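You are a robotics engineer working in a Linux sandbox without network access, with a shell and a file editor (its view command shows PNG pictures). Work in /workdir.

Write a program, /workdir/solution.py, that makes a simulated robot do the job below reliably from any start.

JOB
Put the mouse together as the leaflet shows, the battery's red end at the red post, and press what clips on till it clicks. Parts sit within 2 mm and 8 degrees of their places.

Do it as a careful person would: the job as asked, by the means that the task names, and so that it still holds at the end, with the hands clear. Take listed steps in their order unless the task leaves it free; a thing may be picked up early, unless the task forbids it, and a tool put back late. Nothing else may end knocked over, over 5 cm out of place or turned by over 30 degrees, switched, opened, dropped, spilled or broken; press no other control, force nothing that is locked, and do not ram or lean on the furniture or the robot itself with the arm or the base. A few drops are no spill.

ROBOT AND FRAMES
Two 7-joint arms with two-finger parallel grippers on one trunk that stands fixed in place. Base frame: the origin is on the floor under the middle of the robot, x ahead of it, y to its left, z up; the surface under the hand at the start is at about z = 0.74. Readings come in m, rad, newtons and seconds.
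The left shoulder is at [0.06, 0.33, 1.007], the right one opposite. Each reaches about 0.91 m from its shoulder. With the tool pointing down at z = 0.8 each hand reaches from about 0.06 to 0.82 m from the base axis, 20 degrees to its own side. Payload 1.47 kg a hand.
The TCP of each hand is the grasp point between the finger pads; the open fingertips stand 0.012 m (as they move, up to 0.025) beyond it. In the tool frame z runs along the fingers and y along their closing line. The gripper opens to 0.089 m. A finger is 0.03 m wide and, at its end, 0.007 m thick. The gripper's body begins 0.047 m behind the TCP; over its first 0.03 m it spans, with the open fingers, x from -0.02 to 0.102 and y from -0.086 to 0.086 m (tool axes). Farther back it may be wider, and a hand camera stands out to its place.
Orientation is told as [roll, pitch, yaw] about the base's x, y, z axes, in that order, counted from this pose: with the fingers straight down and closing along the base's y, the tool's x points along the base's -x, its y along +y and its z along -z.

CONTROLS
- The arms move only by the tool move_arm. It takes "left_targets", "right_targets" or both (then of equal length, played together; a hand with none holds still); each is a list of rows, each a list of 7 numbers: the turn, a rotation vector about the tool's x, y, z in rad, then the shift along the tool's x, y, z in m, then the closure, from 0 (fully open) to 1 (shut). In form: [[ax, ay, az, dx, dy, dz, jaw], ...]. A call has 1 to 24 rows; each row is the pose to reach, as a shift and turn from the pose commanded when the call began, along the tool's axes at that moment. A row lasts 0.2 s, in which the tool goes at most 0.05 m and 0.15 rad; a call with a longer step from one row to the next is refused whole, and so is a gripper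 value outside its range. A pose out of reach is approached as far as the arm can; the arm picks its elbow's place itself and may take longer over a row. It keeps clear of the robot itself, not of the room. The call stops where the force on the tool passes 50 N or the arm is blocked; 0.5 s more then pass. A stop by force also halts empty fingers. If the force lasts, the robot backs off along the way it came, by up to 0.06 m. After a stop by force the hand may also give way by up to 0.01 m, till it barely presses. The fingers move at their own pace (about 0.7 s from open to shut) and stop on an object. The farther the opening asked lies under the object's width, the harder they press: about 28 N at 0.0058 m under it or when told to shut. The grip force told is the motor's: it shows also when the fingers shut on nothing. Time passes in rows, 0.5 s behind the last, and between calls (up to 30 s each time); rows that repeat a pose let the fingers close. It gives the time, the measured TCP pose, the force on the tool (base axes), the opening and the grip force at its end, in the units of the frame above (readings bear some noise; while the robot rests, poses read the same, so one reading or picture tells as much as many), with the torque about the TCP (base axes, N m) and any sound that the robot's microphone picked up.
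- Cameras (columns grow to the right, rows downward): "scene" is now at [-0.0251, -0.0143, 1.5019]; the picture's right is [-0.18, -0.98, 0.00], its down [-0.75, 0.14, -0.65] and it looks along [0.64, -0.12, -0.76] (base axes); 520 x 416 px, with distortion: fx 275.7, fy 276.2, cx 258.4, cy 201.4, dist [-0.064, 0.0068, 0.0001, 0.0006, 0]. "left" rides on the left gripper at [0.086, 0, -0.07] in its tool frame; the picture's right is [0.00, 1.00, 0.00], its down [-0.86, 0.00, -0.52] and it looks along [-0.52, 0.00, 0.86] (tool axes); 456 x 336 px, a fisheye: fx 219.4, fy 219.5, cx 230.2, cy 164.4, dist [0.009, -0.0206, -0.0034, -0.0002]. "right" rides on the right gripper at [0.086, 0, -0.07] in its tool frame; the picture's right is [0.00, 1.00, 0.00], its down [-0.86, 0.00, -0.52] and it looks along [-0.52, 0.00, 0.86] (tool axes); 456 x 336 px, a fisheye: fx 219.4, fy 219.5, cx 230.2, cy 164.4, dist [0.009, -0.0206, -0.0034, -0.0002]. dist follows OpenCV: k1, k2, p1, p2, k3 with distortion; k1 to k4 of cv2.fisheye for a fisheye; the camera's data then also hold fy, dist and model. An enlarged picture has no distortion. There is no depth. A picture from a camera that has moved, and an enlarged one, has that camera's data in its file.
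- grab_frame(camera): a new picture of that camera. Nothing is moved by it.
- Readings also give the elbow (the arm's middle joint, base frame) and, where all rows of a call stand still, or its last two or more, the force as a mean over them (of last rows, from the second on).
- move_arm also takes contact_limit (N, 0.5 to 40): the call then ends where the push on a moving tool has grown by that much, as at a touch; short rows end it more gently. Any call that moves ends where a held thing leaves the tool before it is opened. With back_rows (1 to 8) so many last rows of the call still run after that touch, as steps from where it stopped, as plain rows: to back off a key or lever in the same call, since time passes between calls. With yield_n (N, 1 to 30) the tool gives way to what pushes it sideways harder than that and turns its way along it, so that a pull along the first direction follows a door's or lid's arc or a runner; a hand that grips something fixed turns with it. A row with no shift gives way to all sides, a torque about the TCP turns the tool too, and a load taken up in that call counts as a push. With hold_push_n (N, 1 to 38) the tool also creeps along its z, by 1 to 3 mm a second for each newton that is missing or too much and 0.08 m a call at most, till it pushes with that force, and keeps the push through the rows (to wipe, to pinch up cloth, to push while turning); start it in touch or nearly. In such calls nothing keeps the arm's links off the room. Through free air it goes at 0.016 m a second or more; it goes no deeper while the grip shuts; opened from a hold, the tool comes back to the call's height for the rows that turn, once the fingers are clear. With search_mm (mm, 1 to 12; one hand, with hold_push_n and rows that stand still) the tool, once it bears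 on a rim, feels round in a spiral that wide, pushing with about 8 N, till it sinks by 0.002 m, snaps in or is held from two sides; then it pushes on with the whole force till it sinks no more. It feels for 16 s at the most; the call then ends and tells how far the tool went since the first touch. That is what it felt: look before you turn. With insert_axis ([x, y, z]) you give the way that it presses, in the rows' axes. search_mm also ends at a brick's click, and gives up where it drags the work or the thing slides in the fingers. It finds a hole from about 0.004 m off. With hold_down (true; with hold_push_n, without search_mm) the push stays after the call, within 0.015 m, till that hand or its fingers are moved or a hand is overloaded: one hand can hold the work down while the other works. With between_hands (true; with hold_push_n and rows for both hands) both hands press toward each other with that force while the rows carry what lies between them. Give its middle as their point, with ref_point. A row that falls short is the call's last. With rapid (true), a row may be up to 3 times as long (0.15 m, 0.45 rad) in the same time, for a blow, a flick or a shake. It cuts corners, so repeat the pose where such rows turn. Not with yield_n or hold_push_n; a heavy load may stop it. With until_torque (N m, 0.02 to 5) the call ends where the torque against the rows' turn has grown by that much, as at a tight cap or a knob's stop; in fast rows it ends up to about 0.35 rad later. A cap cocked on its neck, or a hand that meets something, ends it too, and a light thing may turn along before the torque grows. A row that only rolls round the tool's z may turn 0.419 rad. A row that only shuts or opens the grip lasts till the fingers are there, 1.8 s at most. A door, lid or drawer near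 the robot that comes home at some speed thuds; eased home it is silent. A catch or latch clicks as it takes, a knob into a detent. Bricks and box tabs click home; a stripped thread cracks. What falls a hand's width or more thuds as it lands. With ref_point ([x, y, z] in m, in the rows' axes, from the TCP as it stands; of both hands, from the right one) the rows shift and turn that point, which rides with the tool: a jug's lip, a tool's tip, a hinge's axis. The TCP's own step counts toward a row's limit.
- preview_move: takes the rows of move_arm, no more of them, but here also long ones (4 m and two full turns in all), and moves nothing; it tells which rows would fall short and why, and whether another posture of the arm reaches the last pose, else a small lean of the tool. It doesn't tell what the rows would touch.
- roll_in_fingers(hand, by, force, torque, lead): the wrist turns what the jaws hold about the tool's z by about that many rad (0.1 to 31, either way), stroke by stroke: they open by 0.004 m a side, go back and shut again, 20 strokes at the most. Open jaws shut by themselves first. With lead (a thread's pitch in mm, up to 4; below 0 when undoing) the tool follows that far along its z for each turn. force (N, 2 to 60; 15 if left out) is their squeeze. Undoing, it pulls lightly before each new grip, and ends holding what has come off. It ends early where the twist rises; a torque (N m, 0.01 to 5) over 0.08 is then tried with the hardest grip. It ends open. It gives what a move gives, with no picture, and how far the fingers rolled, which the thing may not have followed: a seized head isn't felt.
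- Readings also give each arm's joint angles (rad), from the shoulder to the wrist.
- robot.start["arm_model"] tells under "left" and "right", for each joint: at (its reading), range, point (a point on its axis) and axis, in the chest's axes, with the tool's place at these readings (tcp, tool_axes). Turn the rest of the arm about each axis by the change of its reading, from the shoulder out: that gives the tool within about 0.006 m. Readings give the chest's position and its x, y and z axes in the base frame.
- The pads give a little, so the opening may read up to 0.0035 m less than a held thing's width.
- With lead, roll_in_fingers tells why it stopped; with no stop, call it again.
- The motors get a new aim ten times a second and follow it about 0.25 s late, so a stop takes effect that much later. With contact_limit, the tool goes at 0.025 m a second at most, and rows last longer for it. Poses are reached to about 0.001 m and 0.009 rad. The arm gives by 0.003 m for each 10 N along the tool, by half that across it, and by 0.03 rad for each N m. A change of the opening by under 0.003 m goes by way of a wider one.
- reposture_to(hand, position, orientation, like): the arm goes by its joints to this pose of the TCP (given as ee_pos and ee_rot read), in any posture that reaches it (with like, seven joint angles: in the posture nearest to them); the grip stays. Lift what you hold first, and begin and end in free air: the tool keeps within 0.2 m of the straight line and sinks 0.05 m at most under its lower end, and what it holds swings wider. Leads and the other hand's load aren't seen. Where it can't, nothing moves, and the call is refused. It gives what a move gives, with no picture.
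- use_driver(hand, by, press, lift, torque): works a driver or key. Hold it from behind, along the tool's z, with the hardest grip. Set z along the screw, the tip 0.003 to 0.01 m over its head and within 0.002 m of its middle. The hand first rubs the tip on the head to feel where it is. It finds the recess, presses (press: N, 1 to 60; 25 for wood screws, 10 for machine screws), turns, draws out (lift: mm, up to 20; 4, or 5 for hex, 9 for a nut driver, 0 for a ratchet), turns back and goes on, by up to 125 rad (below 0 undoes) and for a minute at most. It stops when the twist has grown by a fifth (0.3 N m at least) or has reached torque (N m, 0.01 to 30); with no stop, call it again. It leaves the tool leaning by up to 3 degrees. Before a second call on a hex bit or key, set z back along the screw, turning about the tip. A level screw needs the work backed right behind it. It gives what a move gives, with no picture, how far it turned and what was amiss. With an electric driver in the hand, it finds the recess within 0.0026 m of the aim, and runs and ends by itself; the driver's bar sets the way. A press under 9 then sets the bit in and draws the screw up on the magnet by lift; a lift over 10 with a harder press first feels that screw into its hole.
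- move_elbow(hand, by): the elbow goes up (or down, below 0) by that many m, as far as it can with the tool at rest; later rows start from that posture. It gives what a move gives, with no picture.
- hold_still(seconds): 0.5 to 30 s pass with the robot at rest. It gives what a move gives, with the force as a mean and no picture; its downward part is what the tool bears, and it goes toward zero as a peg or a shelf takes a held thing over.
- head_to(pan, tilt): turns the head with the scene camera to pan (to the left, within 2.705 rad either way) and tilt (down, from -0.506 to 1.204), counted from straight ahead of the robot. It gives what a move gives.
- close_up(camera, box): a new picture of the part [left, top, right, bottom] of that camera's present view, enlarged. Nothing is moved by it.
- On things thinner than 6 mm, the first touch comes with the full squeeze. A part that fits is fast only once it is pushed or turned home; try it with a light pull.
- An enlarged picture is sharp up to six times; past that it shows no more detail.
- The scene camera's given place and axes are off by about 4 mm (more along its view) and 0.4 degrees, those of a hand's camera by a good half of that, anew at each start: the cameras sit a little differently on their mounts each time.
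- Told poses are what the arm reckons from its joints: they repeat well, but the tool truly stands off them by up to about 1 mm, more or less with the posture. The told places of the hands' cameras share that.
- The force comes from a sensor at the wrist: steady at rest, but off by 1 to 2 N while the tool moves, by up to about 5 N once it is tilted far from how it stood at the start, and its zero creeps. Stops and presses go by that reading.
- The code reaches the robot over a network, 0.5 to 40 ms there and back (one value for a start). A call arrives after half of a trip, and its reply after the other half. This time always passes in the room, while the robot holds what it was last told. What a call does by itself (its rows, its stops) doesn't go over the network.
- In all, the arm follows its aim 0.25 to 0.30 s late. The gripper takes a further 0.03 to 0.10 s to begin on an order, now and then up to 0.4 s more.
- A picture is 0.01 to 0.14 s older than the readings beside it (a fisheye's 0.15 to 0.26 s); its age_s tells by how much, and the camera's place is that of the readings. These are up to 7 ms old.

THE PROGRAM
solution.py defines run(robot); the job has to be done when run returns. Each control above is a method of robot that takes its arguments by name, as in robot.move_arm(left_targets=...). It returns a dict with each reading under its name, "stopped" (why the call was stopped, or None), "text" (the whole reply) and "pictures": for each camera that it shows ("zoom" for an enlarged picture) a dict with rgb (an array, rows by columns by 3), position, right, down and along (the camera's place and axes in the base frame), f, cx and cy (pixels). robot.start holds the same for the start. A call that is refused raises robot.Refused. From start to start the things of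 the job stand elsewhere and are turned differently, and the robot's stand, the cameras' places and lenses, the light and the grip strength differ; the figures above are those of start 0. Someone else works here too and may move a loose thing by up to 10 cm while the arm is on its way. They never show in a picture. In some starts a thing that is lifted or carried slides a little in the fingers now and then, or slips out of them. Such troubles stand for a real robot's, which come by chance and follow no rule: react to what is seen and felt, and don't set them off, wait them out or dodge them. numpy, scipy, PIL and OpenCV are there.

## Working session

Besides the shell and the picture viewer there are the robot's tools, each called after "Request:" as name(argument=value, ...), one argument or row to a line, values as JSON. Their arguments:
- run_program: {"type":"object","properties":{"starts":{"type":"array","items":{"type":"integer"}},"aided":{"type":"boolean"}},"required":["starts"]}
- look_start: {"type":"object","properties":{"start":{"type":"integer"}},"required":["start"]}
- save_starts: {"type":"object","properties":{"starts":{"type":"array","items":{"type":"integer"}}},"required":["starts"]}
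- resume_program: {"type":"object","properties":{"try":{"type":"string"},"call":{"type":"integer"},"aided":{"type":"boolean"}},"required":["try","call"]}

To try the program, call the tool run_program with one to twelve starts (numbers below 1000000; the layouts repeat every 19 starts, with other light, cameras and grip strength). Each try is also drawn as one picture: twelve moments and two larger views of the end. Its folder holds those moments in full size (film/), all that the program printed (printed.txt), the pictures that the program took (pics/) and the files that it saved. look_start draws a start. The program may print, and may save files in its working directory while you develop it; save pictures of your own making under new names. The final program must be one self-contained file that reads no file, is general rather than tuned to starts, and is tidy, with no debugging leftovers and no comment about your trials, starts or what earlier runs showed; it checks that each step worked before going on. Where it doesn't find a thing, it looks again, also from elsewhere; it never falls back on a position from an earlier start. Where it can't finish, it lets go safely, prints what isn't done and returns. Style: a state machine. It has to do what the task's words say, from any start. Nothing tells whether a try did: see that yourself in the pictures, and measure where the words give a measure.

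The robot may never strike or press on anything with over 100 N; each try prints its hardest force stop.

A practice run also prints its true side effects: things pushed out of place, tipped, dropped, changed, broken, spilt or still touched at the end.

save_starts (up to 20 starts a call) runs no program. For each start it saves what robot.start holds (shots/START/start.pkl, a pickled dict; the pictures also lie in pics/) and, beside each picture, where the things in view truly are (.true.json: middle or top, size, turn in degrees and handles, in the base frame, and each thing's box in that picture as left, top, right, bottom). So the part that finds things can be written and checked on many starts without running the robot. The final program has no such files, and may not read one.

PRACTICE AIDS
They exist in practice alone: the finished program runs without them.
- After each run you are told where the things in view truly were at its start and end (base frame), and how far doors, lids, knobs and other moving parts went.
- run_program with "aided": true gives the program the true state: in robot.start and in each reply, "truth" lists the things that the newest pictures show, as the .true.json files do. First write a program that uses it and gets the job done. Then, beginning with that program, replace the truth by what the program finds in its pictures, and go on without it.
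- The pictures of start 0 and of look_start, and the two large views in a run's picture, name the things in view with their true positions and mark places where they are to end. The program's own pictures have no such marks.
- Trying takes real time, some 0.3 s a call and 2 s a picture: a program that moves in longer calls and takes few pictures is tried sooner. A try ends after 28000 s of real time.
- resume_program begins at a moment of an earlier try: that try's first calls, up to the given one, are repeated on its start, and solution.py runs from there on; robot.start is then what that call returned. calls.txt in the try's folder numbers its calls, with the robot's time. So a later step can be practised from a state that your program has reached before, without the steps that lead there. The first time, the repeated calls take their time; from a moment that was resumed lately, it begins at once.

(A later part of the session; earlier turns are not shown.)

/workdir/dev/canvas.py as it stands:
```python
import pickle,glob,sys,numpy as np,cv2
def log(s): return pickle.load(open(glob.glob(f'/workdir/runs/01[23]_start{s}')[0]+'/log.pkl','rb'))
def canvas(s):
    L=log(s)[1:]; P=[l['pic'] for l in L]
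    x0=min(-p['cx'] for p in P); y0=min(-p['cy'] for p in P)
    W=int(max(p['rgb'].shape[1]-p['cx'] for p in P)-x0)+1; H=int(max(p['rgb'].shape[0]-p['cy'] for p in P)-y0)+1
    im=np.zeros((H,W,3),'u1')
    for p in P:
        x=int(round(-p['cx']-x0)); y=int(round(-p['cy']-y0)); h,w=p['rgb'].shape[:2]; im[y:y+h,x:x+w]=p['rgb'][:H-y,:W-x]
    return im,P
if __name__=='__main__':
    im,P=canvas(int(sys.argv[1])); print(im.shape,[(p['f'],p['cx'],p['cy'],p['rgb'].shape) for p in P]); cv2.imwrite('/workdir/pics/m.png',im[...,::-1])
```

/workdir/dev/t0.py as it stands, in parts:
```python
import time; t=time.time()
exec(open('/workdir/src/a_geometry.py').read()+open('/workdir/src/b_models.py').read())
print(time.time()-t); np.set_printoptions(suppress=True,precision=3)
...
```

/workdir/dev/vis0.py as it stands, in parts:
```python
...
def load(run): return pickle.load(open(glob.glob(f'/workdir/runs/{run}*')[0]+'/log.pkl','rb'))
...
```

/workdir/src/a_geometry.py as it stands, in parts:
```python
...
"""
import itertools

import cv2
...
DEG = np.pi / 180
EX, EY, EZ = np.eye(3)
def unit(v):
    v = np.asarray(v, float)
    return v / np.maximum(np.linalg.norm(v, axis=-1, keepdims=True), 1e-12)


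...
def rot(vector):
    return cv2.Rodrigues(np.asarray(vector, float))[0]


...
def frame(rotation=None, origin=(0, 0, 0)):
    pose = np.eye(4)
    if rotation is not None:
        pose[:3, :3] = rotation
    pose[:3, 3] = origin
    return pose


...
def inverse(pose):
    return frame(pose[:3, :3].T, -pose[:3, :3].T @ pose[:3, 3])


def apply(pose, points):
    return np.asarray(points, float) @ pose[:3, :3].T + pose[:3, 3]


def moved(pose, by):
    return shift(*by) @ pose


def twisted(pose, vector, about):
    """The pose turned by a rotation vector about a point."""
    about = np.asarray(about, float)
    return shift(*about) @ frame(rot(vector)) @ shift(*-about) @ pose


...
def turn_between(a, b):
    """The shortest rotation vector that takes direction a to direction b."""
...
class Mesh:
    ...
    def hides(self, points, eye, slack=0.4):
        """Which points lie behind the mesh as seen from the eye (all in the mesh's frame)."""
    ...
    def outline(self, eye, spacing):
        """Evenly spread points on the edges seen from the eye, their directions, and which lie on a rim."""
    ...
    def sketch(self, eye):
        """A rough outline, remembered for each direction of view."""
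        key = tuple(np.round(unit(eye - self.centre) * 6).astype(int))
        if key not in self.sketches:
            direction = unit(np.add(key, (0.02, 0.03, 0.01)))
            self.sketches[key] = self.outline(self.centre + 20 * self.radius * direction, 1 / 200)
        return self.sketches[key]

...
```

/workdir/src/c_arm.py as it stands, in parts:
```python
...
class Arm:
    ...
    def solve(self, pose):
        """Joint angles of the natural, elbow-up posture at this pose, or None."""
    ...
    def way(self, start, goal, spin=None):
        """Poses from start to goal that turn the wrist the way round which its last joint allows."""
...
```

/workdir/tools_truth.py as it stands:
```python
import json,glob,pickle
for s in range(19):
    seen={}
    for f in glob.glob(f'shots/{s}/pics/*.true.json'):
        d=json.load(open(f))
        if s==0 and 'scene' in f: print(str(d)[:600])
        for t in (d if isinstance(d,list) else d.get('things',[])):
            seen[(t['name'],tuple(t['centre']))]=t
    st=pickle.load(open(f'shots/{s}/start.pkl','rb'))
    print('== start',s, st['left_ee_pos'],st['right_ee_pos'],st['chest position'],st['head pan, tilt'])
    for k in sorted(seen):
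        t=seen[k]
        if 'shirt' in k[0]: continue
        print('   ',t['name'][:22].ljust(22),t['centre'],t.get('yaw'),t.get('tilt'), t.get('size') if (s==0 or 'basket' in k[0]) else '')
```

```bash
cd /workdir && cat dev/e10.py dev/e11.py dev/e12.py dev/e9.py; cat dev/xlib.py; cat dev/lm.py; nproc; free -g
```

```text
import pickle,time
def run(robot):
    t0=time.time(); rig=Rig(robot); T=robot.start['truth']; T=T['things'] if isinstance(T,dict) else T
    pos={t['name']:t['centre'] for t in T}; log=[]
    if 'green project board' in pos: b=np.array(pos['green project board'][:2])+[0.03,0]
    elif 'cream basket' in pos: b=np.array(pos['cream basket'][:2])+[0.085,-0.468]
    else: b=np.array(pos['mouse circuit board'][:2])+[0.095,-0.13]
    c=time.process_time(); w=time.time(); a=np.random.rand(300,300)
    for k in range(300): np.sin(a).sum()
    print('bench',round(time.process_time()-c,2),round(time.time()-w,2))
    for a in rig.arms:
        goal=a.posed(np.array([370,a.sign*400,1000.]),np.zeros(3),-a.sign*0.6)
        a.go(*a.way(a.aim,goal,a.spin)); print(a.side,a.reading('joint angles'),np.round(a.solve(goal),2))
    rig.call('head_to',pan=float(np.arctan2(b[1],b[0])),tilt=0.87); rig.call('hold_still',seconds=1.0)
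    r=rig.call('grab_frame',camera='scene'); p=r['pictures']['scene']; log.append(dict(tag='scene',pic=p,truth=r.get('truth'),base=b))
    for dv in (-.085,.085):
      for du in (-.28,0,.28):
        d=np.array([b[0]-0.05,b[1],0.755])-p['position']; u=p['cx']+p['f']*((d@p['right'])/(d@p['along'])+du); v=p['cy']+p['f']*((d@p['down'])/(d@p['along'])+dv); w=p['f']*0.165
        r=rig.call('close_up',camera='scene',box=[float(u-w),float(v-w*.8),float(u+w),float(v+w*.8)]); log.append(dict(tag='szoom',pic=r['pictures']['zoom'],truth=r.get('truth')))
    pickle.dump(log,open('log.pkl','wb')); print('real',round(time.time()-t0),list(r.keys())[:6],r['text'][:150])

def run(robot):
    rig=Rig(robot); L,R=rig.arms; np.set_printoptions(suppress=True,precision=2,linewidth=150)
    for a in rig.arms:
        goal=a.posed(np.array([370,a.sign*400,1000.]),np.zeros(3),-a.sign*0.6)
        a.go(*a.way(a.aim,goal,a.spin))
        r=rig.call('reposture_to',hand=a.side,position=list(a.reading('ee_pos')),orientation=list(a.reading('ee_rot')),like=list(a.solve(goal))); a.aim=a.pose
        print(a.reading('joint angles'),a.solve(goal))
    a=R; a.jaw=0; pin=np.array([711.3,-292.1,751.6])
    for dx,d in ((0,0),(0,12),(0,14),(0,18),(12,12)):
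        P=lambda h:frame(tool_axes(0),pin+[dx,-d,h+tip_of(0)])
        a.go(*a.way(a.aim,P(22),a.spin),rest=3)
        s=a.run([P(15),P(0.8)],stride=0.8,contact_limit=2.5); p=a.pose[:3,3]-pin-[0,0,tip_of(0)]
        print('probe',dx,d,s,p,a.force,a.opening)
        a.go(P(22))
    print(rig.readings['text']); print([k for k in rig.readings])
    a.go(frame(tool_axes(0),pin+[0,0,150]))
    for w in (10,20,24,50,46,44.5):
        a.set_jaw(w,3); print('jaw',w,a.opening,rig.readings['clock'])
    pos=np.array([640,-200,930.])
    for az in (0,45,90,135,180,-45,-90,-135):
      for lam,flip in ((60,0),(40,np.pi)):
        d=np.array([np.cos(az*DEG),np.sin(az*DEG),0]); goal=frame(tool_axes(az*DEG+flip,np.cross(d,EZ)*lam*DEG),pos)
        q=a.solve(goal)
        if q is None: print(az,lam,'no ik',a.slack(goal).round(),a.attitude(goal)[1].round(2)); continue
        s=a.run(a.way(a.aim,goal),rest=2); print(az,lam,s,q,a.reading('joint angles'),a.force)
        s=a.run(a.way(a.aim,frame(tool_axes(0),pos))); 
        if s: print('back',s)
    print(a.reading('joint angles'),a.solve(a.pose),a.limits)

def run(robot):
    rig=Rig(robot); L,R=rig.arms; np.set_printoptions(suppress=True,precision=2,linewidth=150)
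    park=lambda a:a.go(*a.way(a.aim,a.posed(np.array([370,a.sign*400,1000.]),np.zeros(3),-a.sign*0.6),a.spin))
    park(L); a=R; a.jaw=0; t=tip_of(8)
    B=frame(rot(EZ*-89.91*DEG),(666.25,-97.42,751.3))
    def P(x,h): return B@frame(tool_axes(0),(194.8+x,45.1,h+t))
    a.go(*a.way(a.aim,P(0,60),a.spin)); a.go(P(0,17),rest=2); a.run([P(0,9)],stride=.5,contact_limit=2.)
    print('pin top',(inverse(B)@a.pose)[2,3]-tip_of(0)); a.go(P(0,17)); a.set_jaw(16)
    for x,h in [(0,h) for h in (12.5,12,11.5,11,10.5,10,9,6,5.5,5,4.5,4,3.5,3,1)]+[(x,1) for x in (12,13,14,15,16,17,18)]:
        a.go(P(x,h+2)); a.go(P(x,h),rest=3); q=inverse(B)@a.pose; a.set_jaw(0,3)
        print('offset %.2f tip %.2f'%(q[0,3]-194.8,q[2,3]-t),a.opening.__round__(1),a.reading('finger_force'),a.force,((inverse(B)@a.pose)-q)[:3,3]); a.set_jaw(16,2)
    a.go(P(0,60))
def run(robot):
    t0=time.time(); x=setup(robot); T=robot.start['truth']
    T=T['things'] if isinstance(T,dict) else T
    pos={t['name']:t['centre'] for t in T}
    if 'green project board' in pos: b=np.array(pos['green project board'][:2])+[0.03,0]
    elif 'cream basket' in pos: b=np.array(pos['cream basket'][:2])+[0.085,-0.468]
    else: b=np.array(pos['mouse circuit board'][:2])+[0.095,-0.13]
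    print('base',b)
    x.log.append(dict(tag='start',pic=robot.start['pictures']['scene'],base=b,truth=T))
    for h,s in (('left',1),('right',-1)):
        goto(x,h,np.array([0.36,s*0.5,1.0]),down(np.pi+s*np.pi/2))
    robot.head_to(pan=float(np.arctan2(b[1],b[0])),tilt=0.87); x.last=robot.hold_still(seconds=1.0)
    r=robot.grab_frame(camera='scene'); p=r['pictures']['scene']; x.log.append(dict(tag='scene',pic=p,truth=r.get('truth')))
    for dy in (0.25,0,-0.25):
        d=np.array([b[0]-0.04,b[1]+dy,0.755])-p['position']; u=p['cx']+p['f']*(d@p['right'])/(d@p['along']); v=p['cy']+p['f']*(d@p['down'])/(d@p['along']); w=p['f']*0.2
        r=robot.close_up(camera='scene',box=[float(u-w),float(v-w*.8),float(u+w),float(v+w*.8)]); x.log.append(dict(tag='szoom',pic=r['pictures']['zoom'],truth=r.get('truth')))
    for h,s in (('left',1),('right',-1)):
        R=down(np.pi+s*np.pi/2,D(13))
        for dy in (0.09,0.27):
            cam=np.array([b[0]-0.04,b[1]+s*dy,0.751+0.29]); p=cam-R@CAMP
            print(h,dy,p,R[:,0],fly(x,h,p,R)); x.say(h)
            for dx in (-0.095,0.095):
                u,v=230+0,164-219.4*D(18); pic=dict(x.intr[h]); Rc=R@CAMR; pic.update(position=cam,right=Rc[:,0],down=Rc[:,1],along=Rc[:,2])
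                u,v=fish_px(pic,np.array([cam[0]+dx,cam[1],0.751])); w=88
                r=robot.close_up(camera=h,box=[float(u-w),float(max(v-w,0)),float(u+w),float(max(v-w,0)+2*w)]); x.log.append(dict(tag='top',hand=h,pic=r['pictures']['zoom'],pose=x.pose(h),truth=r.get('truth')))
        x.go(h,[0.36,s*0.5,1.0])
    x.save(); print('real',time.time()-t0, time.ctime())
import numpy as np, pickle, cv2, time
from scipy.spatial.transform import Rotation as Rot
R0=np.diag([-1.,1.,-1.])
CAMP=np.array([0.086,0,-0.07])
CAMR=np.array([[0,1,0],[-0.8559,0,-0.5172],[-0.5172,0,0.8559]]).T
def rz(a): return Rot.from_rotvec([0,0,a]).as_matrix()
def ry(a): return Rot.from_rotvec([0,a,0]).as_matrix()
def rx(a): return Rot.from_rotvec([a,0,0]).as_matrix()
def rpy2R(r): return Rot.from_euler('xyz',r).as_matrix()@R0
def R2rpy(R): return Rot.from_matrix(R@R0).as_euler('xyz')
def down(yaw,pitch=0.,roll=0.): return rz(yaw)@ry(pitch)@rx(roll)@R0
D=np.radians
class X:
    def __init__(s,robot):
        s.r=robot; s.last=robot.start; s.jaw={'left':0.,'right':0.}
        for h in s.jaw:
            s.jaw[h]=1.0 if robot.start[h+'_finger_force']>1 else float(np.clip(1-robot.start[h+'_opening']/0.0887,0,1))
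        s.cmd={h:s.pose(h) for h in s.jaw}
        s.log=[]
    def pose(s,h): return np.array(s.last[h+'_ee_pos']),rpy2R(s.last[h+'_ee_rot'])
    def go(s,h,p=None,R=None,jaw=None,step=0.04,astep=0.13,hold=0,resync=False,**kw):
        if resync: s.cmd[h]=s.pose(h)
        p0,Ra=s.cmd[h]
        p=p0 if p is None else np.array(p,float); R=Ra if R is None else R
        if jaw is not None: s.jaw[h]=jaw
        rv=Rot.from_matrix(Ra.T@R).as_rotvec()
        n=int(max(1,np.ceil(np.linalg.norm(p-p0)/step),np.ceil(np.linalg.norm(rv)/astep)))
        way=[(p0+(p-p0)*k/n,Ra@Rot.from_rotvec(rv*k/n).as_matrix()) for k in range(1,n+1)]
        way+= [way[-1]]*hold
        while way:
            pc,Rc=s.cmd[h]; part,way=way[:24],way[24:]
            rows=[[*Rot.from_matrix(Rc.T@Rk).as_rotvec(),*(Rc.T@(pk-pc)),s.jaw[h]] for pk,Rk in part]
            s.last=s.r.move_arm(**{h+'_targets':[[float(v) for v in r] for r in rows]},**kw)
            s.cmd[h]=part[-1]
            if s.last['stopped'] or kw.get('hold_push_n'):
                if s.last['stopped']: print('stopped',s.last['stopped'])
                s.cmd[h]=s.pose(h); break
        return s.last
    def rep(s,h,p,R,like=None):
        kw={} if like is None else {'like':list(like)}
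        s.last=s.r.reposture_to(hand=h,position=[float(v) for v in p],orientation=[float(v) for v in R2rpy(R)],**kw)
        s.cmd[h]=(np.array(p,float),R); return s.last
    def say(s,h,tag=''):
        l=s.last; p,R=s.pose(h)
        print(tag,'t',l['clock'],'pos',l[h+'_ee_pos'],'rot',np.round(np.degrees(l[h+'_ee_rot']),1),'err',np.round(1000*(p-s.cmd[h][0]),1),'F',l[h+'_ft_force'],'open',l[h+'_opening'],'ff',l[h+'_finger_force'],'q',l[h+'_joint angles'],{k:l[k] for k in l if 'sound' in k or 'hear' in k})
    def lookpose(s,target,dist,R):
        Rc=R@CAMR
        return np.array(target)-Rc[:,2]*dist-R@CAMP
    def zoom(s,h,u=230,v=164,z=6,tag=None):
        w,hh=456/z/2,336/z/2
        r=s.r.close_up(camera=h,box=[u-w,v-hh,u+w,v+hh])
        s.log.append(dict(tag=tag,hand=h,pic=r['pictures']['zoom'],pose=s.pose(h),truth=r.get('truth')))
        return r
    def save(s,name='log.pkl'): pickle.dump(s.log,open(name,'wb'))
def fish_px(pic,P):
    d=np.array(P)-pic['position']; c=np.array([d@pic['right'],d@pic['down'],d@pic['along']])
    r=np.hypot(c[0],c[1]); th=np.arctan2(r,c[2]); k=pic['dist']
    td=th*(1+k[0]*th**2+k[1]*th**4+k[2]*th**6+k[3]*th**8)
    return pic['cx']+pic['f']*td*c[0]/max(r,1e-9), pic['cy']+pic['fy']*td*c[1]/max(r,1e-9)
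def zoom_at(x,h,P,size,tag=None):
    p,R=x.pose(h); Rc=R@CAMR; pic=dict(x.intr[h]); pic.update(position=p+R@CAMP,right=Rc[:,0],down=Rc[:,1],along=Rc[:,2])
    u,v=fish_px(pic,P); w=max(size/np.linalg.norm(P-pic['position'])*pic['f']/2,20)
    r=x.r.close_up(camera=h,box=[float(u-w),float(v-w),float(u+w),float(v+w)])
    x.log.append(dict(tag=tag,hand=h,pic=r['pictures']['zoom'],pose=x.pose(h),truth=r.get('truth'),text=r['text']))
    return r
def skew(a): return np.array([[0,-a[2],a[1]],[a[2],0,-a[0]],[-a[1],a[0],0]])
class Arm:
    def __init__(s,start,h):
        m=start['arm_model'][h]; s.at=np.array(m['at']); s.lim=np.array(m['range'])
        C=np.array(start['chest axes']).T; c=np.array(start['chest position'])
        s.pt=np.array(m['point'])@C.T+c; ax=np.array(m['axis'])@C.T; s.ax=ax/np.linalg.norm(ax,axis=1)[:,None]
        s.tcp=C@np.array(m['tcp'])+c; s.R=Rot.from_matrix(C@np.array(m['tool_axes']).T).as_matrix()
        s.K=[skew(a) for a in s.ax]; s.K2=[k@k for k in s.K]
    def fk(s,q):
        R=np.eye(3); t=np.zeros(3); P=[];A=[]
        for i in range(7):
            P.append(R@s.pt[i]+t); A.append(R@s.ax[i]); d=q[i]-s.at[i]
            Ri=np.eye(3)+np.sin(d)*s.K[i]+(1-np.cos(d))*s.K2[i]
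            t=t+R@(s.pt[i]-Ri@s.pt[i]); R=R@Ri
        return R@s.tcp+t,R@s.R,np.array(P),np.array(A)
    def ik(s,p,R,q,n=60):
        q=np.array(q,float)
        for _ in range(n):
            pp,RR,P,A=s.fk(q)
            e=np.r_[p-pp,0.25*Rot.from_matrix(R@RR.T).as_rotvec()]
            if np.linalg.norm(e)<2e-4: return q,np.linalg.norm(e)
            J=np.vstack([np.cross(A,pp-P).T,0.25*A.T])
            dq=J.T@np.linalg.solve(J@J.T+2e-4*np.eye(6),e)
            q=np.clip(q+dq*min(1,0.4/np.abs(dq).max()),s.lim[:,0],s.lim[:,1])
        return q,np.linalg.norm(e)
SH={'left':np.array([0.06,0.33,1.007]),'right':np.array([0.06,-0.33,1.007])}
def wrap(a): return (a+np.pi)%(2*np.pi)-np.pi
def solve(x,h,p,R):
    a=x.arm[h]; az=np.arctan2(p[1]-SH[h][1],p[0]-SH[h][0]); sg=1 if h=='right' else -1
    yaw=np.arctan2(-R[1,0],-R[0,0])
    best=None
    for s7 in (1,-1):
        q0=[sg*az,0.7,0,1.5,0,0.9,np.clip(s7*wrap(yaw-az+np.pi),-3,3)]
        q,e=a.ik(p,R,q0)
        c=e*1e4*(e>3e-4)+np.abs(q-q0)[[0,2,4]].sum()
        if best is None or c<best[0]: best=(c,q,e)
    return best[1],best[2]
def goto(x,h,p,R):
    q,e=solve(x,h,p,R)
    if e>1e-3: print('unreach',p,e); return False
    x.rep(h,p,R,like=q); return True
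def setup(robot):
    x=X(robot); x.intr={h:robot.start['pictures'][h] for h in ('left','right')} if 'scene' in robot.start.get('pictures',{}) else {h:dict(f=219.4,fy=219.5,cx=230.2,cy=164.4,dist=[0.009,-0.0206,-0.0034,-0.0002]) for h in ('left','right')}
    if 'arm_model' in robot.start: x.arm={h:Arm(robot.start,h) for h in ('left','right')}
    return x
def fly(x,h,p,R):
    p0,Ra=x.cmd[h]
    if Rot.from_matrix(Ra.T@R).magnitude()>0.9:
        if p0[2]<0.93: x.go(h,[p0[0]-0.02,p0[1],0.93])
        if not goto(x,h,np.array([min(p[0],0.62),p[1],max(p[2],0.93)]),R): return False
    x.go(h,p,R,hold=1); x.last=x.r.hold_still(seconds=1.0); return np.linalg.norm(x.pose(h)[0]-p)<0.004
def own(x,h,box,tag):
    r=x.r.close_up(camera=h,box=box); x.log.append(dict(tag=tag,hand=h,pic=r['pictures']['zoom'],pose=x.pose(h),open=x.last[h+'_opening']))
import sys,pickle
from PIL import Image,ImageDraw
run,cols,scale=sys.argv[1],int(sys.argv[2]),float(sys.argv[3]); sel=sys.argv[4:]
import glob
run=glob.glob(f'/workdir/runs/{run}*')[0]
L=pickle.load(open(run+'/log.pkl','rb'))
items=[(i,l) for i,l in enumerate(L) if not sel or str(l['tag']) in sel or str(i) in sel]
w=int(456*scale)
W=Image.new('RGB',(cols*w,((len(items)+cols-1)//cols)*w))
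for k,(i,l) in enumerate(items):
    im=Image.fromarray(l['pic']['rgb']); im=im.resize((w,int(w*im.size[1]/im.size[0])),Image.LANCZOS)
    ImageDraw.Draw(im).text((2,2),f"{i} {l['tag']}",fill=(255,255,0))
    W.paste(im,((k%cols)*w,(k//cols)*w))
W.save('/workdir/pics/m.png'); print(len(items))
2
               total        used        free      shared  buff/cache   available
Mem:               3           0           3           0           0           3
Swap:              0           0           0
```

View /workdir/start0/pics/000_scene.png

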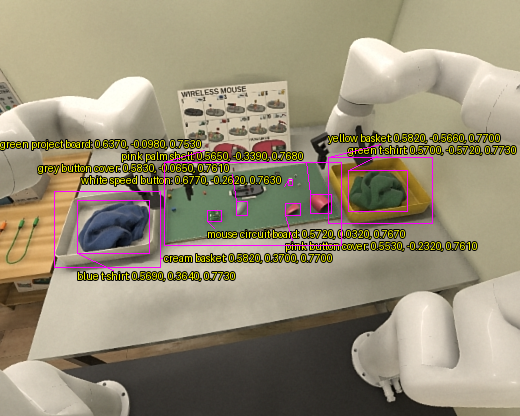

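```bash
cd /workdir && python3 dev/canvas.py 0 && python3 tools_truth.py | sed -n 1,60p | cut -c1-200
```

```text
(685, 1396, 3) [(1538.3, 709.8, 364.7, (417, 520, 3)), (1569.0, 273.7, 365.7, (417, 520, 3)), (1547.3, -165.4, 365.1, (417, 520, 3)), (1539.8, 709.9, 99.0, (417, 520, 3)), (1570.6, 273.5, 98.0, (417, 520, 3)), (1548.8, -165.6, 98.6, (417, 520, 3))]
{'time_s': 0.0, 'things': [{'name': 'blue receiver', 'centre': [0.618, 0.169, 0.759], 'size': [0.014, 0.006, 0.017], 'yaw': -79.0, 'tilt': 0, 'foot_top_z': [0.751, 0.768]}, {'name': 'brass weight', 'c
== start 0 [0.4468, 0.1196, 1.0105] [0.4661, -0.3143, 1.0403] [-0.0001, -0.0001, 1.0069] [-0.183, 0.864]
    blue receiver          [0.618, 0.169, 0.759] -79.0 0 [0.014, 0.006, 0.017]
    brass weight           [0.683, 0.186, 0.759] 17.0 0 [0.012, 0.012, 0.017]
    brass weight           [0.776, 0.12, 0.759] 107.0 0 [0.012, 0.012, 0.017]
    cream basket           [0.582, 0.37, 0.77] -90.0 0 [0.295, 0.24, 0.06]
    green project board    [0.637, -0.098, 0.753] -90.0 0 [0.6, 0.29, 0.027]
    grey button cover      [0.583, -0.065, 0.761] 161.0 81 [0.049, 0.021, 0.031]
    grey scroll wheel      [0.732, -0.223, 0.764] -90.0 18 [0.02, 0.014, 0.02]
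    mouse battery          [0.735, 0.197, 0.758] -128.0 0 [0.05, 0.014, 0.014]
    mouse circuit board    [0.572, 0.032, 0.767] -90.0 0 [0.042, 0.042, 0.016]
    pink button cover      [0.553, -0.232, 0.761] 109.0 81 [0.049, 0.021, 0.031]
    pink palm shell        [0.565, -0.339, 0.768] -156.0 0 [0.068, 0.058, 0.034]
    white speed button     [0.677, -0.262, 0.763] 165.0 0 [0.013, 0.014, 0.024]
    yellow basket          [0.582, -0.566, 0.77] -90.0 0 [0.295, 0.24, 0.06]
    yellow lens            [0.464, -0.149, 0.747] -3.0 0 [0.012, 0.016, 0.014]
== start 1 [0.3912, 0.0255, 1.0964] [0.3967, -0.3423, 1.0433] [0.0001, 0.0002, 1.0069] [0.117, 0.787]
    green project board    [0.637, -0.098, 0.753] -90.0 0 
    grey button cover      [0.481, -0.088, 0.753] 86.0 79 
    mouse battery          [0.703, 0.048, 0.758] 94.0 0 
    mouse circuit board    [0.572, 0.032, 0.767] -90.0 0 
    pink button cover      [0.546, -0.143, 0.761] -23.0 81 
    pink palm shell        [0.564, -0.214, 0.768] 113.0 0 
    red microswitch        [0.503, 0.029, 0.756] -70.0 0 
    white speed button     [0.772, -0.176, 0.763] 142.0 0 
    yellow basket          [0.582, -0.566, 0.77] -90.0 0 [0.295, 0.24, 0.06]
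    yellow lens            [0.464, -0.215, 0.747] 52.0 0 
== start 2 [0.4301, 0.1707, 1.0276] [0.3602, -0.1538, 1.0859] [0.0002, -0.0001, 1.0071] [-0.065, 0.871]
    blue receiver          [0.635, -0.209, 0.759] 41.0 0 
    brass weight           [0.48, -0.034, 0.746] -89.0 90 
    brass weight           [0.515, 0.014, 0.759] 176.0 0 
    cream basket           [0.582, 0.37, 0.77] -90.0 0 [0.295, 0.24, 0.06]
    green project board    [0.637, -0.098, 0.753] -90.0 0 
    grey button cover      [0.622, -0.254, 0.761] 16.0 81 
    grey scroll wheel      [0.732, -0.223, 0.764] -90.0 18 
    mouse battery          [0.775, 0.189, 0.758] 35.0 0 
    mouse circuit board    [0.572, 0.032, 0.767] -90.0 0 
    pink button cover      [0.756, -0.13, 0.761] 127.0 81 
    pink palm shell        [0.745, -0.323, 0.768] -132.0 0 
    white speed button     [0.718, 0.054, 0.763] 156.0 0 
== start 3 [0.4301, 0.1711, 1.0057] [0.2787, -0.5263, 1.0873] [0.0, -0.0, 1.0069] [-0.068, 0.876]
    black mouse base       [0.667, 0.002, 0.761] -90.0 0 
    brass weight           [0.562, 0.175, 0.759] -164.0 0 
    cream basket           [0.582, 0.47, 0.77] -90.0 0 [0.295, 0.24, 0.06]
    green project board    [0.637, 0.002, 0.753] -90.0 0 
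    grey button cover      [0.773, 0.078, 0.76] -37.0 81 
    mouse battery          [0.664, 0.104, 0.758] 147.0 0 
    mouse circuit board    [0.572, 0.132, 0.767] -90.0 0 
    pink button cover      [0.553, -0.078, 0.761] 43.0 81 
    pink palm shell        [0.76, -0.249, 0.768] -8.0 0 
    white speed button     [0.471, 0.133, 0.747] -91.0 90 
== start 4 [0.4889, 0.3895, 1.068] [0.3904, -0.0326, 1.0864] [0.0001, 0.0001, 1.0069] [0.141, 0.939]
    blue receiver          [0.53, 0.078, 0.748] -168.0 0 
    brass weight           [0.651, 0.103, 0.759] -30.0 0 
    cream basket           [0.632, 0.52, 0.77] -90.0 0 [0.295, 0.24, 0.06]
    grey button cover      [0.722, -0.036, 0.761] 54.0 81 
    mouse battery          [0.74, 0.327, 0.758] -9.0 0 
    mouse circuit board    [0.622, 0.182, 0.767] -90.0 0 
    pink button cover      [0.666, -0.211, 0.761] 57.0 81 
    pink palm shell        [0.518, 0.188, 0.764] 133.0 9 
```

View /workdir/pics/m.png

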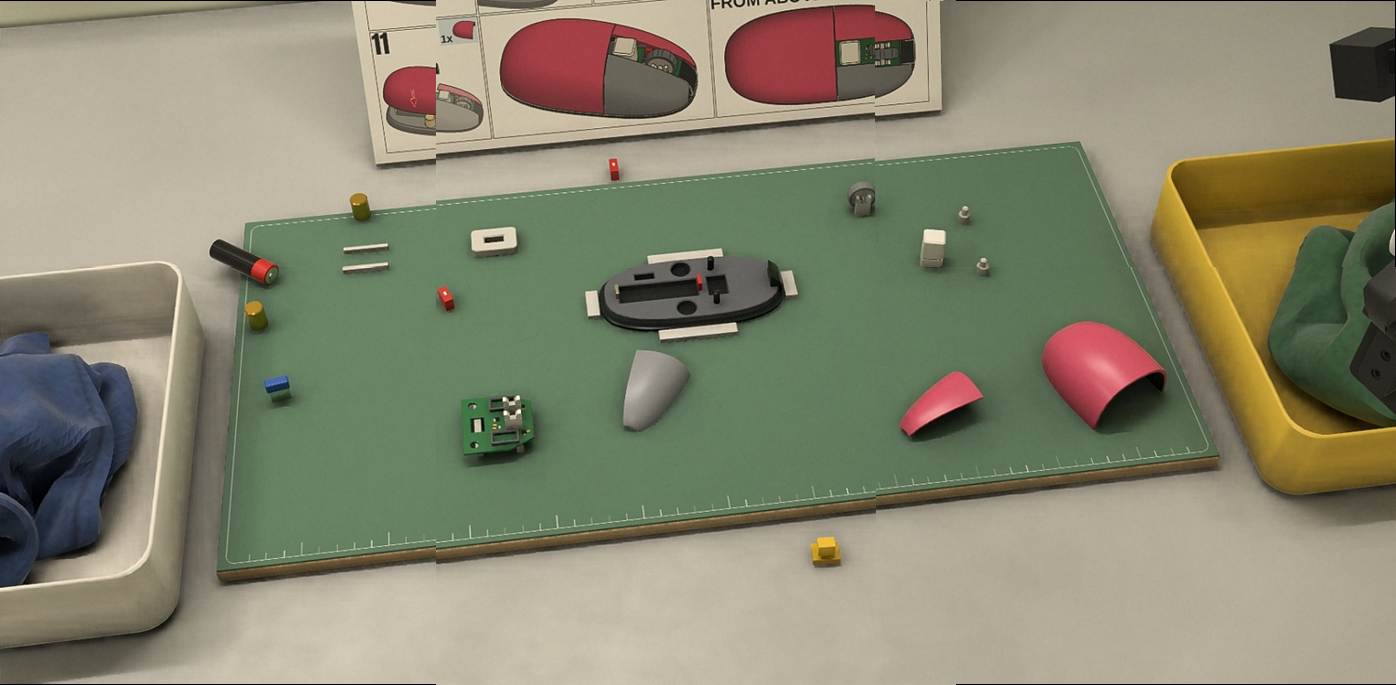

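```bash
cd /workdir && cat > src/d_vision.py <<'EOF'


# ---------------------------------------------------------------- pictures

MAT_COLOUR = np.array([96., 125., 103.])
COARSE_RADIUS, COARSE_REACH = 20, 14
EXPECTED_SUPPORT = 0.35


def mat_pixels(rgb):
    red, green, blue = rgb.astype('f4').transpose(2, 0, 1)
    return (green > 1.12 * red) & (green > 1.12 * blue) & (green < 1.55 * red) & (green > 30)


def blurred(image, sigma):
    return cv2.GaussianBlur(image, (0, 0), sigma)


def saturated(gradient):
    strength = np.maximum(gradient - 1.5, 0)
    return strength / (strength + 6)


def sampled(image, pixels):
    """The image's values at an array (rows by columns by 2) of pixels."""
    pixels = pixels.astype('f4')
    return cv2.remap(image, pixels[..., 0], pixels[..., 1], cv2.INTER_LINEAR, borderMode=cv2.BORDER_REPLICATE)


class View:
    """A picture without distortion, with the pose of its camera and what of the robot is in its way."""

    def __init__(self, rgb, focal, centre, pose, screens=()):
        self.rgb, self.focal, self.centre, self.pose, self.screens = rgb, focal, np.array(centre), pose, list(screens)
        self.image = blurred(rgb, 0.8)
        self.size = np.array(rgb.shape[1::-1])
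        self.paints = {}

    @property
    def eye(self):
        return self.pose[:3, 3]

    def pixels(self, points):
        seen = (points - self.eye) @ self.pose[:3, :3]
        return self.centre + self.focal * seen[..., :2] / np.maximum(seen[..., 2:], 1)

    def on_level(self, pixels, height):
        """Where the rays through the pixels come to a height."""
        rays = ((pixels - self.centre) / self.focal) @ self.pose[:3, :2].T + self.pose[:3, 2]
        return self.eye + rays * (height - self.eye[2]) / np.minimum(rays[..., 2:], -1e-3)

    def scale(self, point):
        """Pixels to the millimetre at a point."""
        return self.focal / max((point - self.eye) @ self.pose[:3, 2], 1)

    def within(self, pixels, border=3):
        return ((pixels > border) & (pixels < self.size - 1 - border)).all(-1)

    def cropped(self, pixel, zoom, half):
        image = blurred(self.rgb, 0.4 / zoom) if zoom < 0.8 else self.rgb
        grid = (np.mgrid[:2 * half + 1, :2 * half + 1].T - half) / zoom + pixel
        return View(sampled(image, grid), self.focal * zoom, (self.centre - pixel) * zoom + half, self.pose)

    def paint(self, name):
        """How well each pixel matches a paint, from 0 to 1."""
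        if name not in self.paints:
            red, green, blue = np.log(self.image + 8).transpose(2, 0, 1)
            tones = red - green, blue - green, np.maximum(np.maximum(red, green), blue) - np.log(MAT_COLOUR[1] + 8)
            excess = sum((np.maximum(np.maximum(low - tone, tone - high), 0) / (0.02 + 0.15 * (high - low))) ** 2
                         for tone, (low, high) in zip(tones, PAINTS[name]))
            self.paints[name] = np.exp(-excess).astype('f4')
        return self.paints[name]

    def edge_maps(self):
        """The strength of the edges across each of eight directions."""
        across, down = cv2.Sobel(self.image, -1, 1, 0) / 8, cv2.Sobel(self.image, -1, 0, 1) / 8
        straight, slanted = (across ** 2 - down ** 2).sum(2), 2 * (across * down).sum(2)
        return np.array([blurred(saturated(np.sqrt(np.maximum(straight * np.cos(a) + slanted * np.sin(a), 0))), 1.1)
                         for a in np.arange(8) * np.pi / 4], 'f4')

    def project(self, pose, points, tangents):
        """Pixels of edge points, and the edges' normals in the picture (outward on a rim)."""
        pixels = self.pixels(apply(pose, points))
        along = unit(self.pixels(apply(pose, points + 0.01 * tangents)) - pixels)
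        return pixels, np.c_[-along[:, 1], along[:, 0]]

    def shows(self, points, screens):
        """Which points are in the picture and behind none of the screens, given as (mesh, pose)."""
        shown = self.within(self.pixels(points))
        rays = unit(points - self.eye)
        for mesh, pose in [*screens, *self.screens]:
            middle = apply(pose, mesh.centre) - self.eye
            near = shown & (middle @ middle - (rays @ middle) ** 2 < mesh.radius ** 2)
            if near.any():
                shown[near] = ~mesh.hides(apply(inverse(pose), points[near]), apply(inverse(pose), self.eye), 0.8)
        return shown

    def trace(self, mesh, pose, screens, reach):
        """Follows the mesh's visible edges in the picture, up to so many pixels to either side."""
        points, tangents, rim = mesh.outline(apply(inverse(pose), self.eye), 4 / self.focal)
        shown = self.shows(apply(pose, points), screens)
        if not shown.any():
            return None
        pixels, normals = self.project(pose, points[shown], tangents[shown])
        steps = np.arange(-reach - 2, reach + 3)
        lines = pixels[:, None] + steps[:, None] * normals[:, None]
        profiles = np.mean([sampled(self.image, lines + k * normals[:, None, ::-1] * [-1, 1]) for k in (-1.5, 0, 1.5)], 0)
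        slope = np.linalg.norm(profiles[:, 2:] - profiles[:, :-2], axis=2) / 2
        before, here, after = slope[:, :-2], slope[:, 1:-1], slope[:, 2:]
        peaks = (here >= before) & (here > after)
        offsets = steps[2:-2] + peaks * 0.5 * (before - after) / np.minimum(before - 2 * here + after, -1e-6)
        strengths = peaks * saturated(here)
        best = np.arange(len(pixels)), (strengths * np.exp(-2 * (offsets / reach) ** 2)).argmax(1)
        return Trace(apply(pose, points[shown]), pixels, normals, rim[shown], offsets[best], strengths[best])

    def sensitivity(self, trace):
        """How far each edge point moves along its normal, in pixels, for each millimetre that it moves in space."""
        seen = (trace.points - self.eye) @ self.pose[:3, :3]
        inward = -(trace.normals * seen[:, :2]).sum(1) / seen[:, 2]
        return self.focal / seen[:, 2:] * np.c_[trace.normals, inward] @ self.pose[:3, :3].T


Trace = collections.namedtuple('Trace', 'points pixels normals rim offsets strengths')
Guess = collections.namedtuple('Guess', 'pose score support')


def robust_step(rows, offsets, strengths, spreads, drift, width):
    """The change of the unknowns that explains most offsets; each unknown has a spread and has drifted already."""
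    change, stiffness = np.zeros(len(spreads)), np.asarray(spreads, float) ** -2
    for widening in (3, 2, 1.4, 1, 1, 1):
        weights = strengths / (1 + ((offsets - rows @ change) / (width * widening)) ** 2) ** 2 / 4
        change = np.linalg.solve(rows.T @ (rows * weights[:, None]) + np.diag(stiffness),
                                 rows.T @ (weights * offsets) - stiffness * drift)
    return change


def fit(mesh, pose, views, screens=(), play=(5, 5, 5, 0.3, 0.3, 0.3), reaches=(8, 5, 4, 3), axes=np.eye(3), wobble=0.15):
    """Moves a pose until the mesh's edges lie on those of the pictures.

    The play tells how far it may shift along the axes and turn about them; each camera may be off by the wobble.
    """
    spreads = np.r_[play, np.full(3 * len(views), wobble)]
    drift = np.zeros(len(spreads))
    for reach in reaches:
        middle, found = apply(pose, mesh.centre), []
        for k, view in enumerate(views):
            own = slice(6 + 3 * k, 9 + 3 * k)
            trace = view.trace(mesh, moved(pose, drift[own]), screens, reach)
            if trace is not None:
                rows = np.zeros((len(trace.points), len(spreads)))
                rows[:, own] = view.sensitivity(trace)
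                rows[:, :6] = np.c_[rows[:, own] @ axes, np.cross(trace.points - middle, rows[:, own]) @ axes]
                found.append((rows, trace.offsets, trace.strengths))
        if not found:
            break
        change = robust_step(*map(np.concatenate, zip(*found)), spreads, drift, 0.3 * reach)
        pose, drift = moved(twisted(pose, axes @ change[3:6], middle), axes @ change[:3]), drift + change
    return pose


def judge(kind, pose, views, screens=()):
    """How well the pictures bear a pose out: a score to compare poses by, and the share of edges that are there."""
    score, support = 0., []
    for view in views:
        trace = view.trace(kind.mesh, pose, screens, 3)
        if trace is None:
            continue
        scale = view.scale(apply(pose, kind.mesh.centre))
        matches = trace.strengths * np.exp(-0.5 * (trace.offsets / max(0.9, 0.25 * scale)) ** 2)
        support.append(matches)
        total = (matches - EXPECTED_SUPPORT).sum()
        if kind.paints and trace.rim.any():
            paint = np.max([view.paint(name) for name in kind.paints], 0)
            sides = np.array([-1, 1])[:, None, None] * trace.normals[trace.rim] * max(2.5, 0.6 * scale)
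            inside, outside = sampled(paint, trace.pixels[trace.rim] + sides)
            total += (0.8 * inside - 0.4 * outside - 0.4).sum()
        score += total * 4 / scale / kind.mesh.radius
        for point, name in kind.marks:
            spot = apply(pose, [point])
            if view.shows(spot, [*screens, (kind.mesh, pose)] if kind is not BATTERY else screens)[0]:
                score += 2 * sampled(view.paint(name), view.pixels(spot)[None])[0, 0] - 1
    return Guess(pose, score / len(views), np.concatenate(support).mean() if support else 0.)


def attitudes(kind, downs):
    """The ways in which a part may be turned while one of these directions points down."""
    found = []
    for down in downs:
        level = rot(turn_between(down, -EZ))
        along = abs(down @ kind.axis)
        folds = 30 if kind.round and along > 0.99 else 2 if len(kind.symmetries) == 2 and along > 0.99 else 1
        found += [rot(EZ * yaw * 12 * DEG) @ level for yaw in range(30 // folds)]
    return found


def all_round(count):
    """Directions spread evenly over the sphere."""
    k = np.arange(count) + 0.5
    z = 1 - 2 * k / count
    return np.c_[np.sqrt(1 - z * z) * np.cos(2.39996 * k), np.sqrt(1 - z * z) * np.sin(2.39996 * k), z]


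def hot_spots(kind, view, scale, count):
    """Pixels where a part's paint and some edges come together, the likeliest first."""
    size = 0.45 * kind.mesh.radius * scale
    shrink = min(1., 3 / size)
    edges = saturated(np.linalg.norm(cv2.morphologyEx(view.image, cv2.MORPH_GRADIENT, np.ones((3, 3))), axis=2) / 4)
    paint, edges = (blurred(cv2.resize(image, None, fx=shrink, fy=shrink, interpolation=cv2.INTER_AREA), size * shrink)
                    for image in (np.mean([view.paint(name) for name in kind.paints], 0), edges))
    heat = paint * np.sqrt(np.minimum(edges, 0.3))
    rows, columns = np.nonzero((heat == cv2.dilate(heat, np.ones((5, 5)))) & (heat > 0.02))
    order = np.argsort(-heat[rows, columns])[:count]
    return (np.c_[columns, rows][order] + 0.5) / shrink - 0.5


def match(kind, view, pixel, floor, turns):
    """Slides the part's outline over the picture round a pixel: (score, attitude, pixel of its middle), best first."""
    mesh = kind.mesh
    zoom = COARSE_RADIUS / mesh.radius / view.scale(view.on_level(pixel, floor + mesh.radius / 2))
    half = 2 * COARSE_RADIUS + COARSE_REACH
    crop = view.cropped(pixel, zoom, half)
    edges, paint = crop.edge_maps() - 0.7 * EXPECTED_SUPPORT, np.max([crop.paint(name) for name in kind.paints], 0)
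    grid = np.mgrid[:2 * half + 1, :2 * half + 1].T
    sides = [2 * np.array([np.cos(a), np.sin(a)]) for a in np.arange(16) * np.pi / 8]
    rims = [edges[k % 8] + 0.8 * sampled(paint, grid - side) - 0.4 * sampled(paint, grid + side) - 0.4
            for k, side in enumerate(sides)]
    width = 2 * COARSE_REACH + 1
    windows = np.lib.stride_tricks.sliding_window_view(np.concatenate([edges, edges, rims]), (width, width), (1, 2))
    found = []
    for attitude in turns:
        middle = view.on_level(pixel, floor - ((mesh.hull - mesh.centre) @ attitude[2]).min())
        pose = frame(attitude, middle - attitude @ mesh.centre)
        points, tangents, rim = mesh.sketch((view.eye - pose[:3, 3]) @ attitude)
        pixels, normals = crop.project(pose, points, tangents)
        x, y = np.clip(np.round(pixels).astype(int) - COARSE_REACH, 0, 2 * (half - COARSE_REACH)).T
        maps = np.round(np.arctan2(normals[:, 1], normals[:, 0]) * 8 / np.pi).astype(int) % 16 + 16 * rim
        scores = windows[maps, y, x].sum(0)
        row, column = divmod(scores.argmax(), width)
        found.append((scores[row, column] / 10, attitude, pixel + (np.array([column, row]) - COARSE_REACH) / zoom))
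    return sorted(found, key=lambda entry: -entry[0])
EOF
python3 - <<'EOF'
import re
p='/workdir/src/a_geometry.py'; s=open(p).read()
s=s.replace("import itertools\n","import collections\nimport itertools\n"); open(p,'w').write(s)
EOF
python3 - <<'EOF'
import pickle,glob,numpy as np
L=pickle.load(open(glob.glob('/workdir/runs/012_start0')[0]+'/log.pkl','rb'))
print([ (l['tag'], len(l['truth']['things']) if isinstance(l['truth'],dict) else (len(l['truth']) if l['truth'] else None)) for l in L])
print(L[2]['truth'][:2] if isinstance(L[2]['truth'],list) else L[2]['truth'])
print({k:(v if k!='rgb' else v.shape) for k,v in L[0]['pic'].items()})
print({k:(v if k!='rgb' else v.shape) for k,v in L[1]['pic'].items()})
S=pickle.load(open('/workdir/dev/scene.pkl','rb')); print(type(S), S[0])
EOF
```

```text
[('scene', 15), ('szoom', 16), ('szoom', 16), ('szoom', 15), ('szoom', 16), ('szoom', 16), ('szoom', 15)]
[{'name': 'blue receiver', 'centre': [0.618, 0.169, 0.759], 'size': [0.014, 0.006, 0.017], 'yaw': -79.0, 'tilt': 0, 'foot_top_z': [0.751, 0.768]}, {'name': 'brass weight', 'centre': [0.776, 0.12, 0.759], 'size': [0.012, 0.012, 0.017], 'yaw': 107.0, 'tilt': 0, 'foot_top_z': [0.751, 0.768]}]
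{'position': array([-0.025 , -0.0114,  1.5013]), 'right': array([-0.1465, -0.9892,  0.    ]), 'down': array([-0.7566,  0.1121, -0.6442]), 'along': array([ 0.6373, -0.0944, -0.7648]), 'f': 275.7, 'cx': 258.4, 'cy': 201.4, 'fy': 276.2, 'dist': array([-0.064 ,  0.0068,  0.0001,  0.0006,  0.    ]), 'model': 'radial', 'age_s': 0.077, 'rgb': (416, 520, 3)}
{'position': array([-0.025 , -0.0114,  1.5013]), 'right': array([-0.1465, -0.9892,  0.    ]), 'down': array([-0.7566,  0.1121, -0.6442]), 'along': array([ 0.6373, -0.0944, -0.7648]), 'f': 1538.3, 'cx': 709.8, 'cy': 364.7, 'age_s': 0.097, 'rgb': (417, 520, 3)}
<class 'dict'> [[-8.71155055e-03  9.99913203e-01  9.88406559e-03  6.65796419e+02]
 [-9.99960517e-01 -8.72843903e-03  1.66680730e-03 -1.01564704e+02]
 [ 1.75293509e-03 -9.86915486e-03  9.99949762e-01  7.45451605e+02]
 [ 0.00000000e+00  0.00000000e+00  0.00000000e+00  1.00000000e+00]]
```

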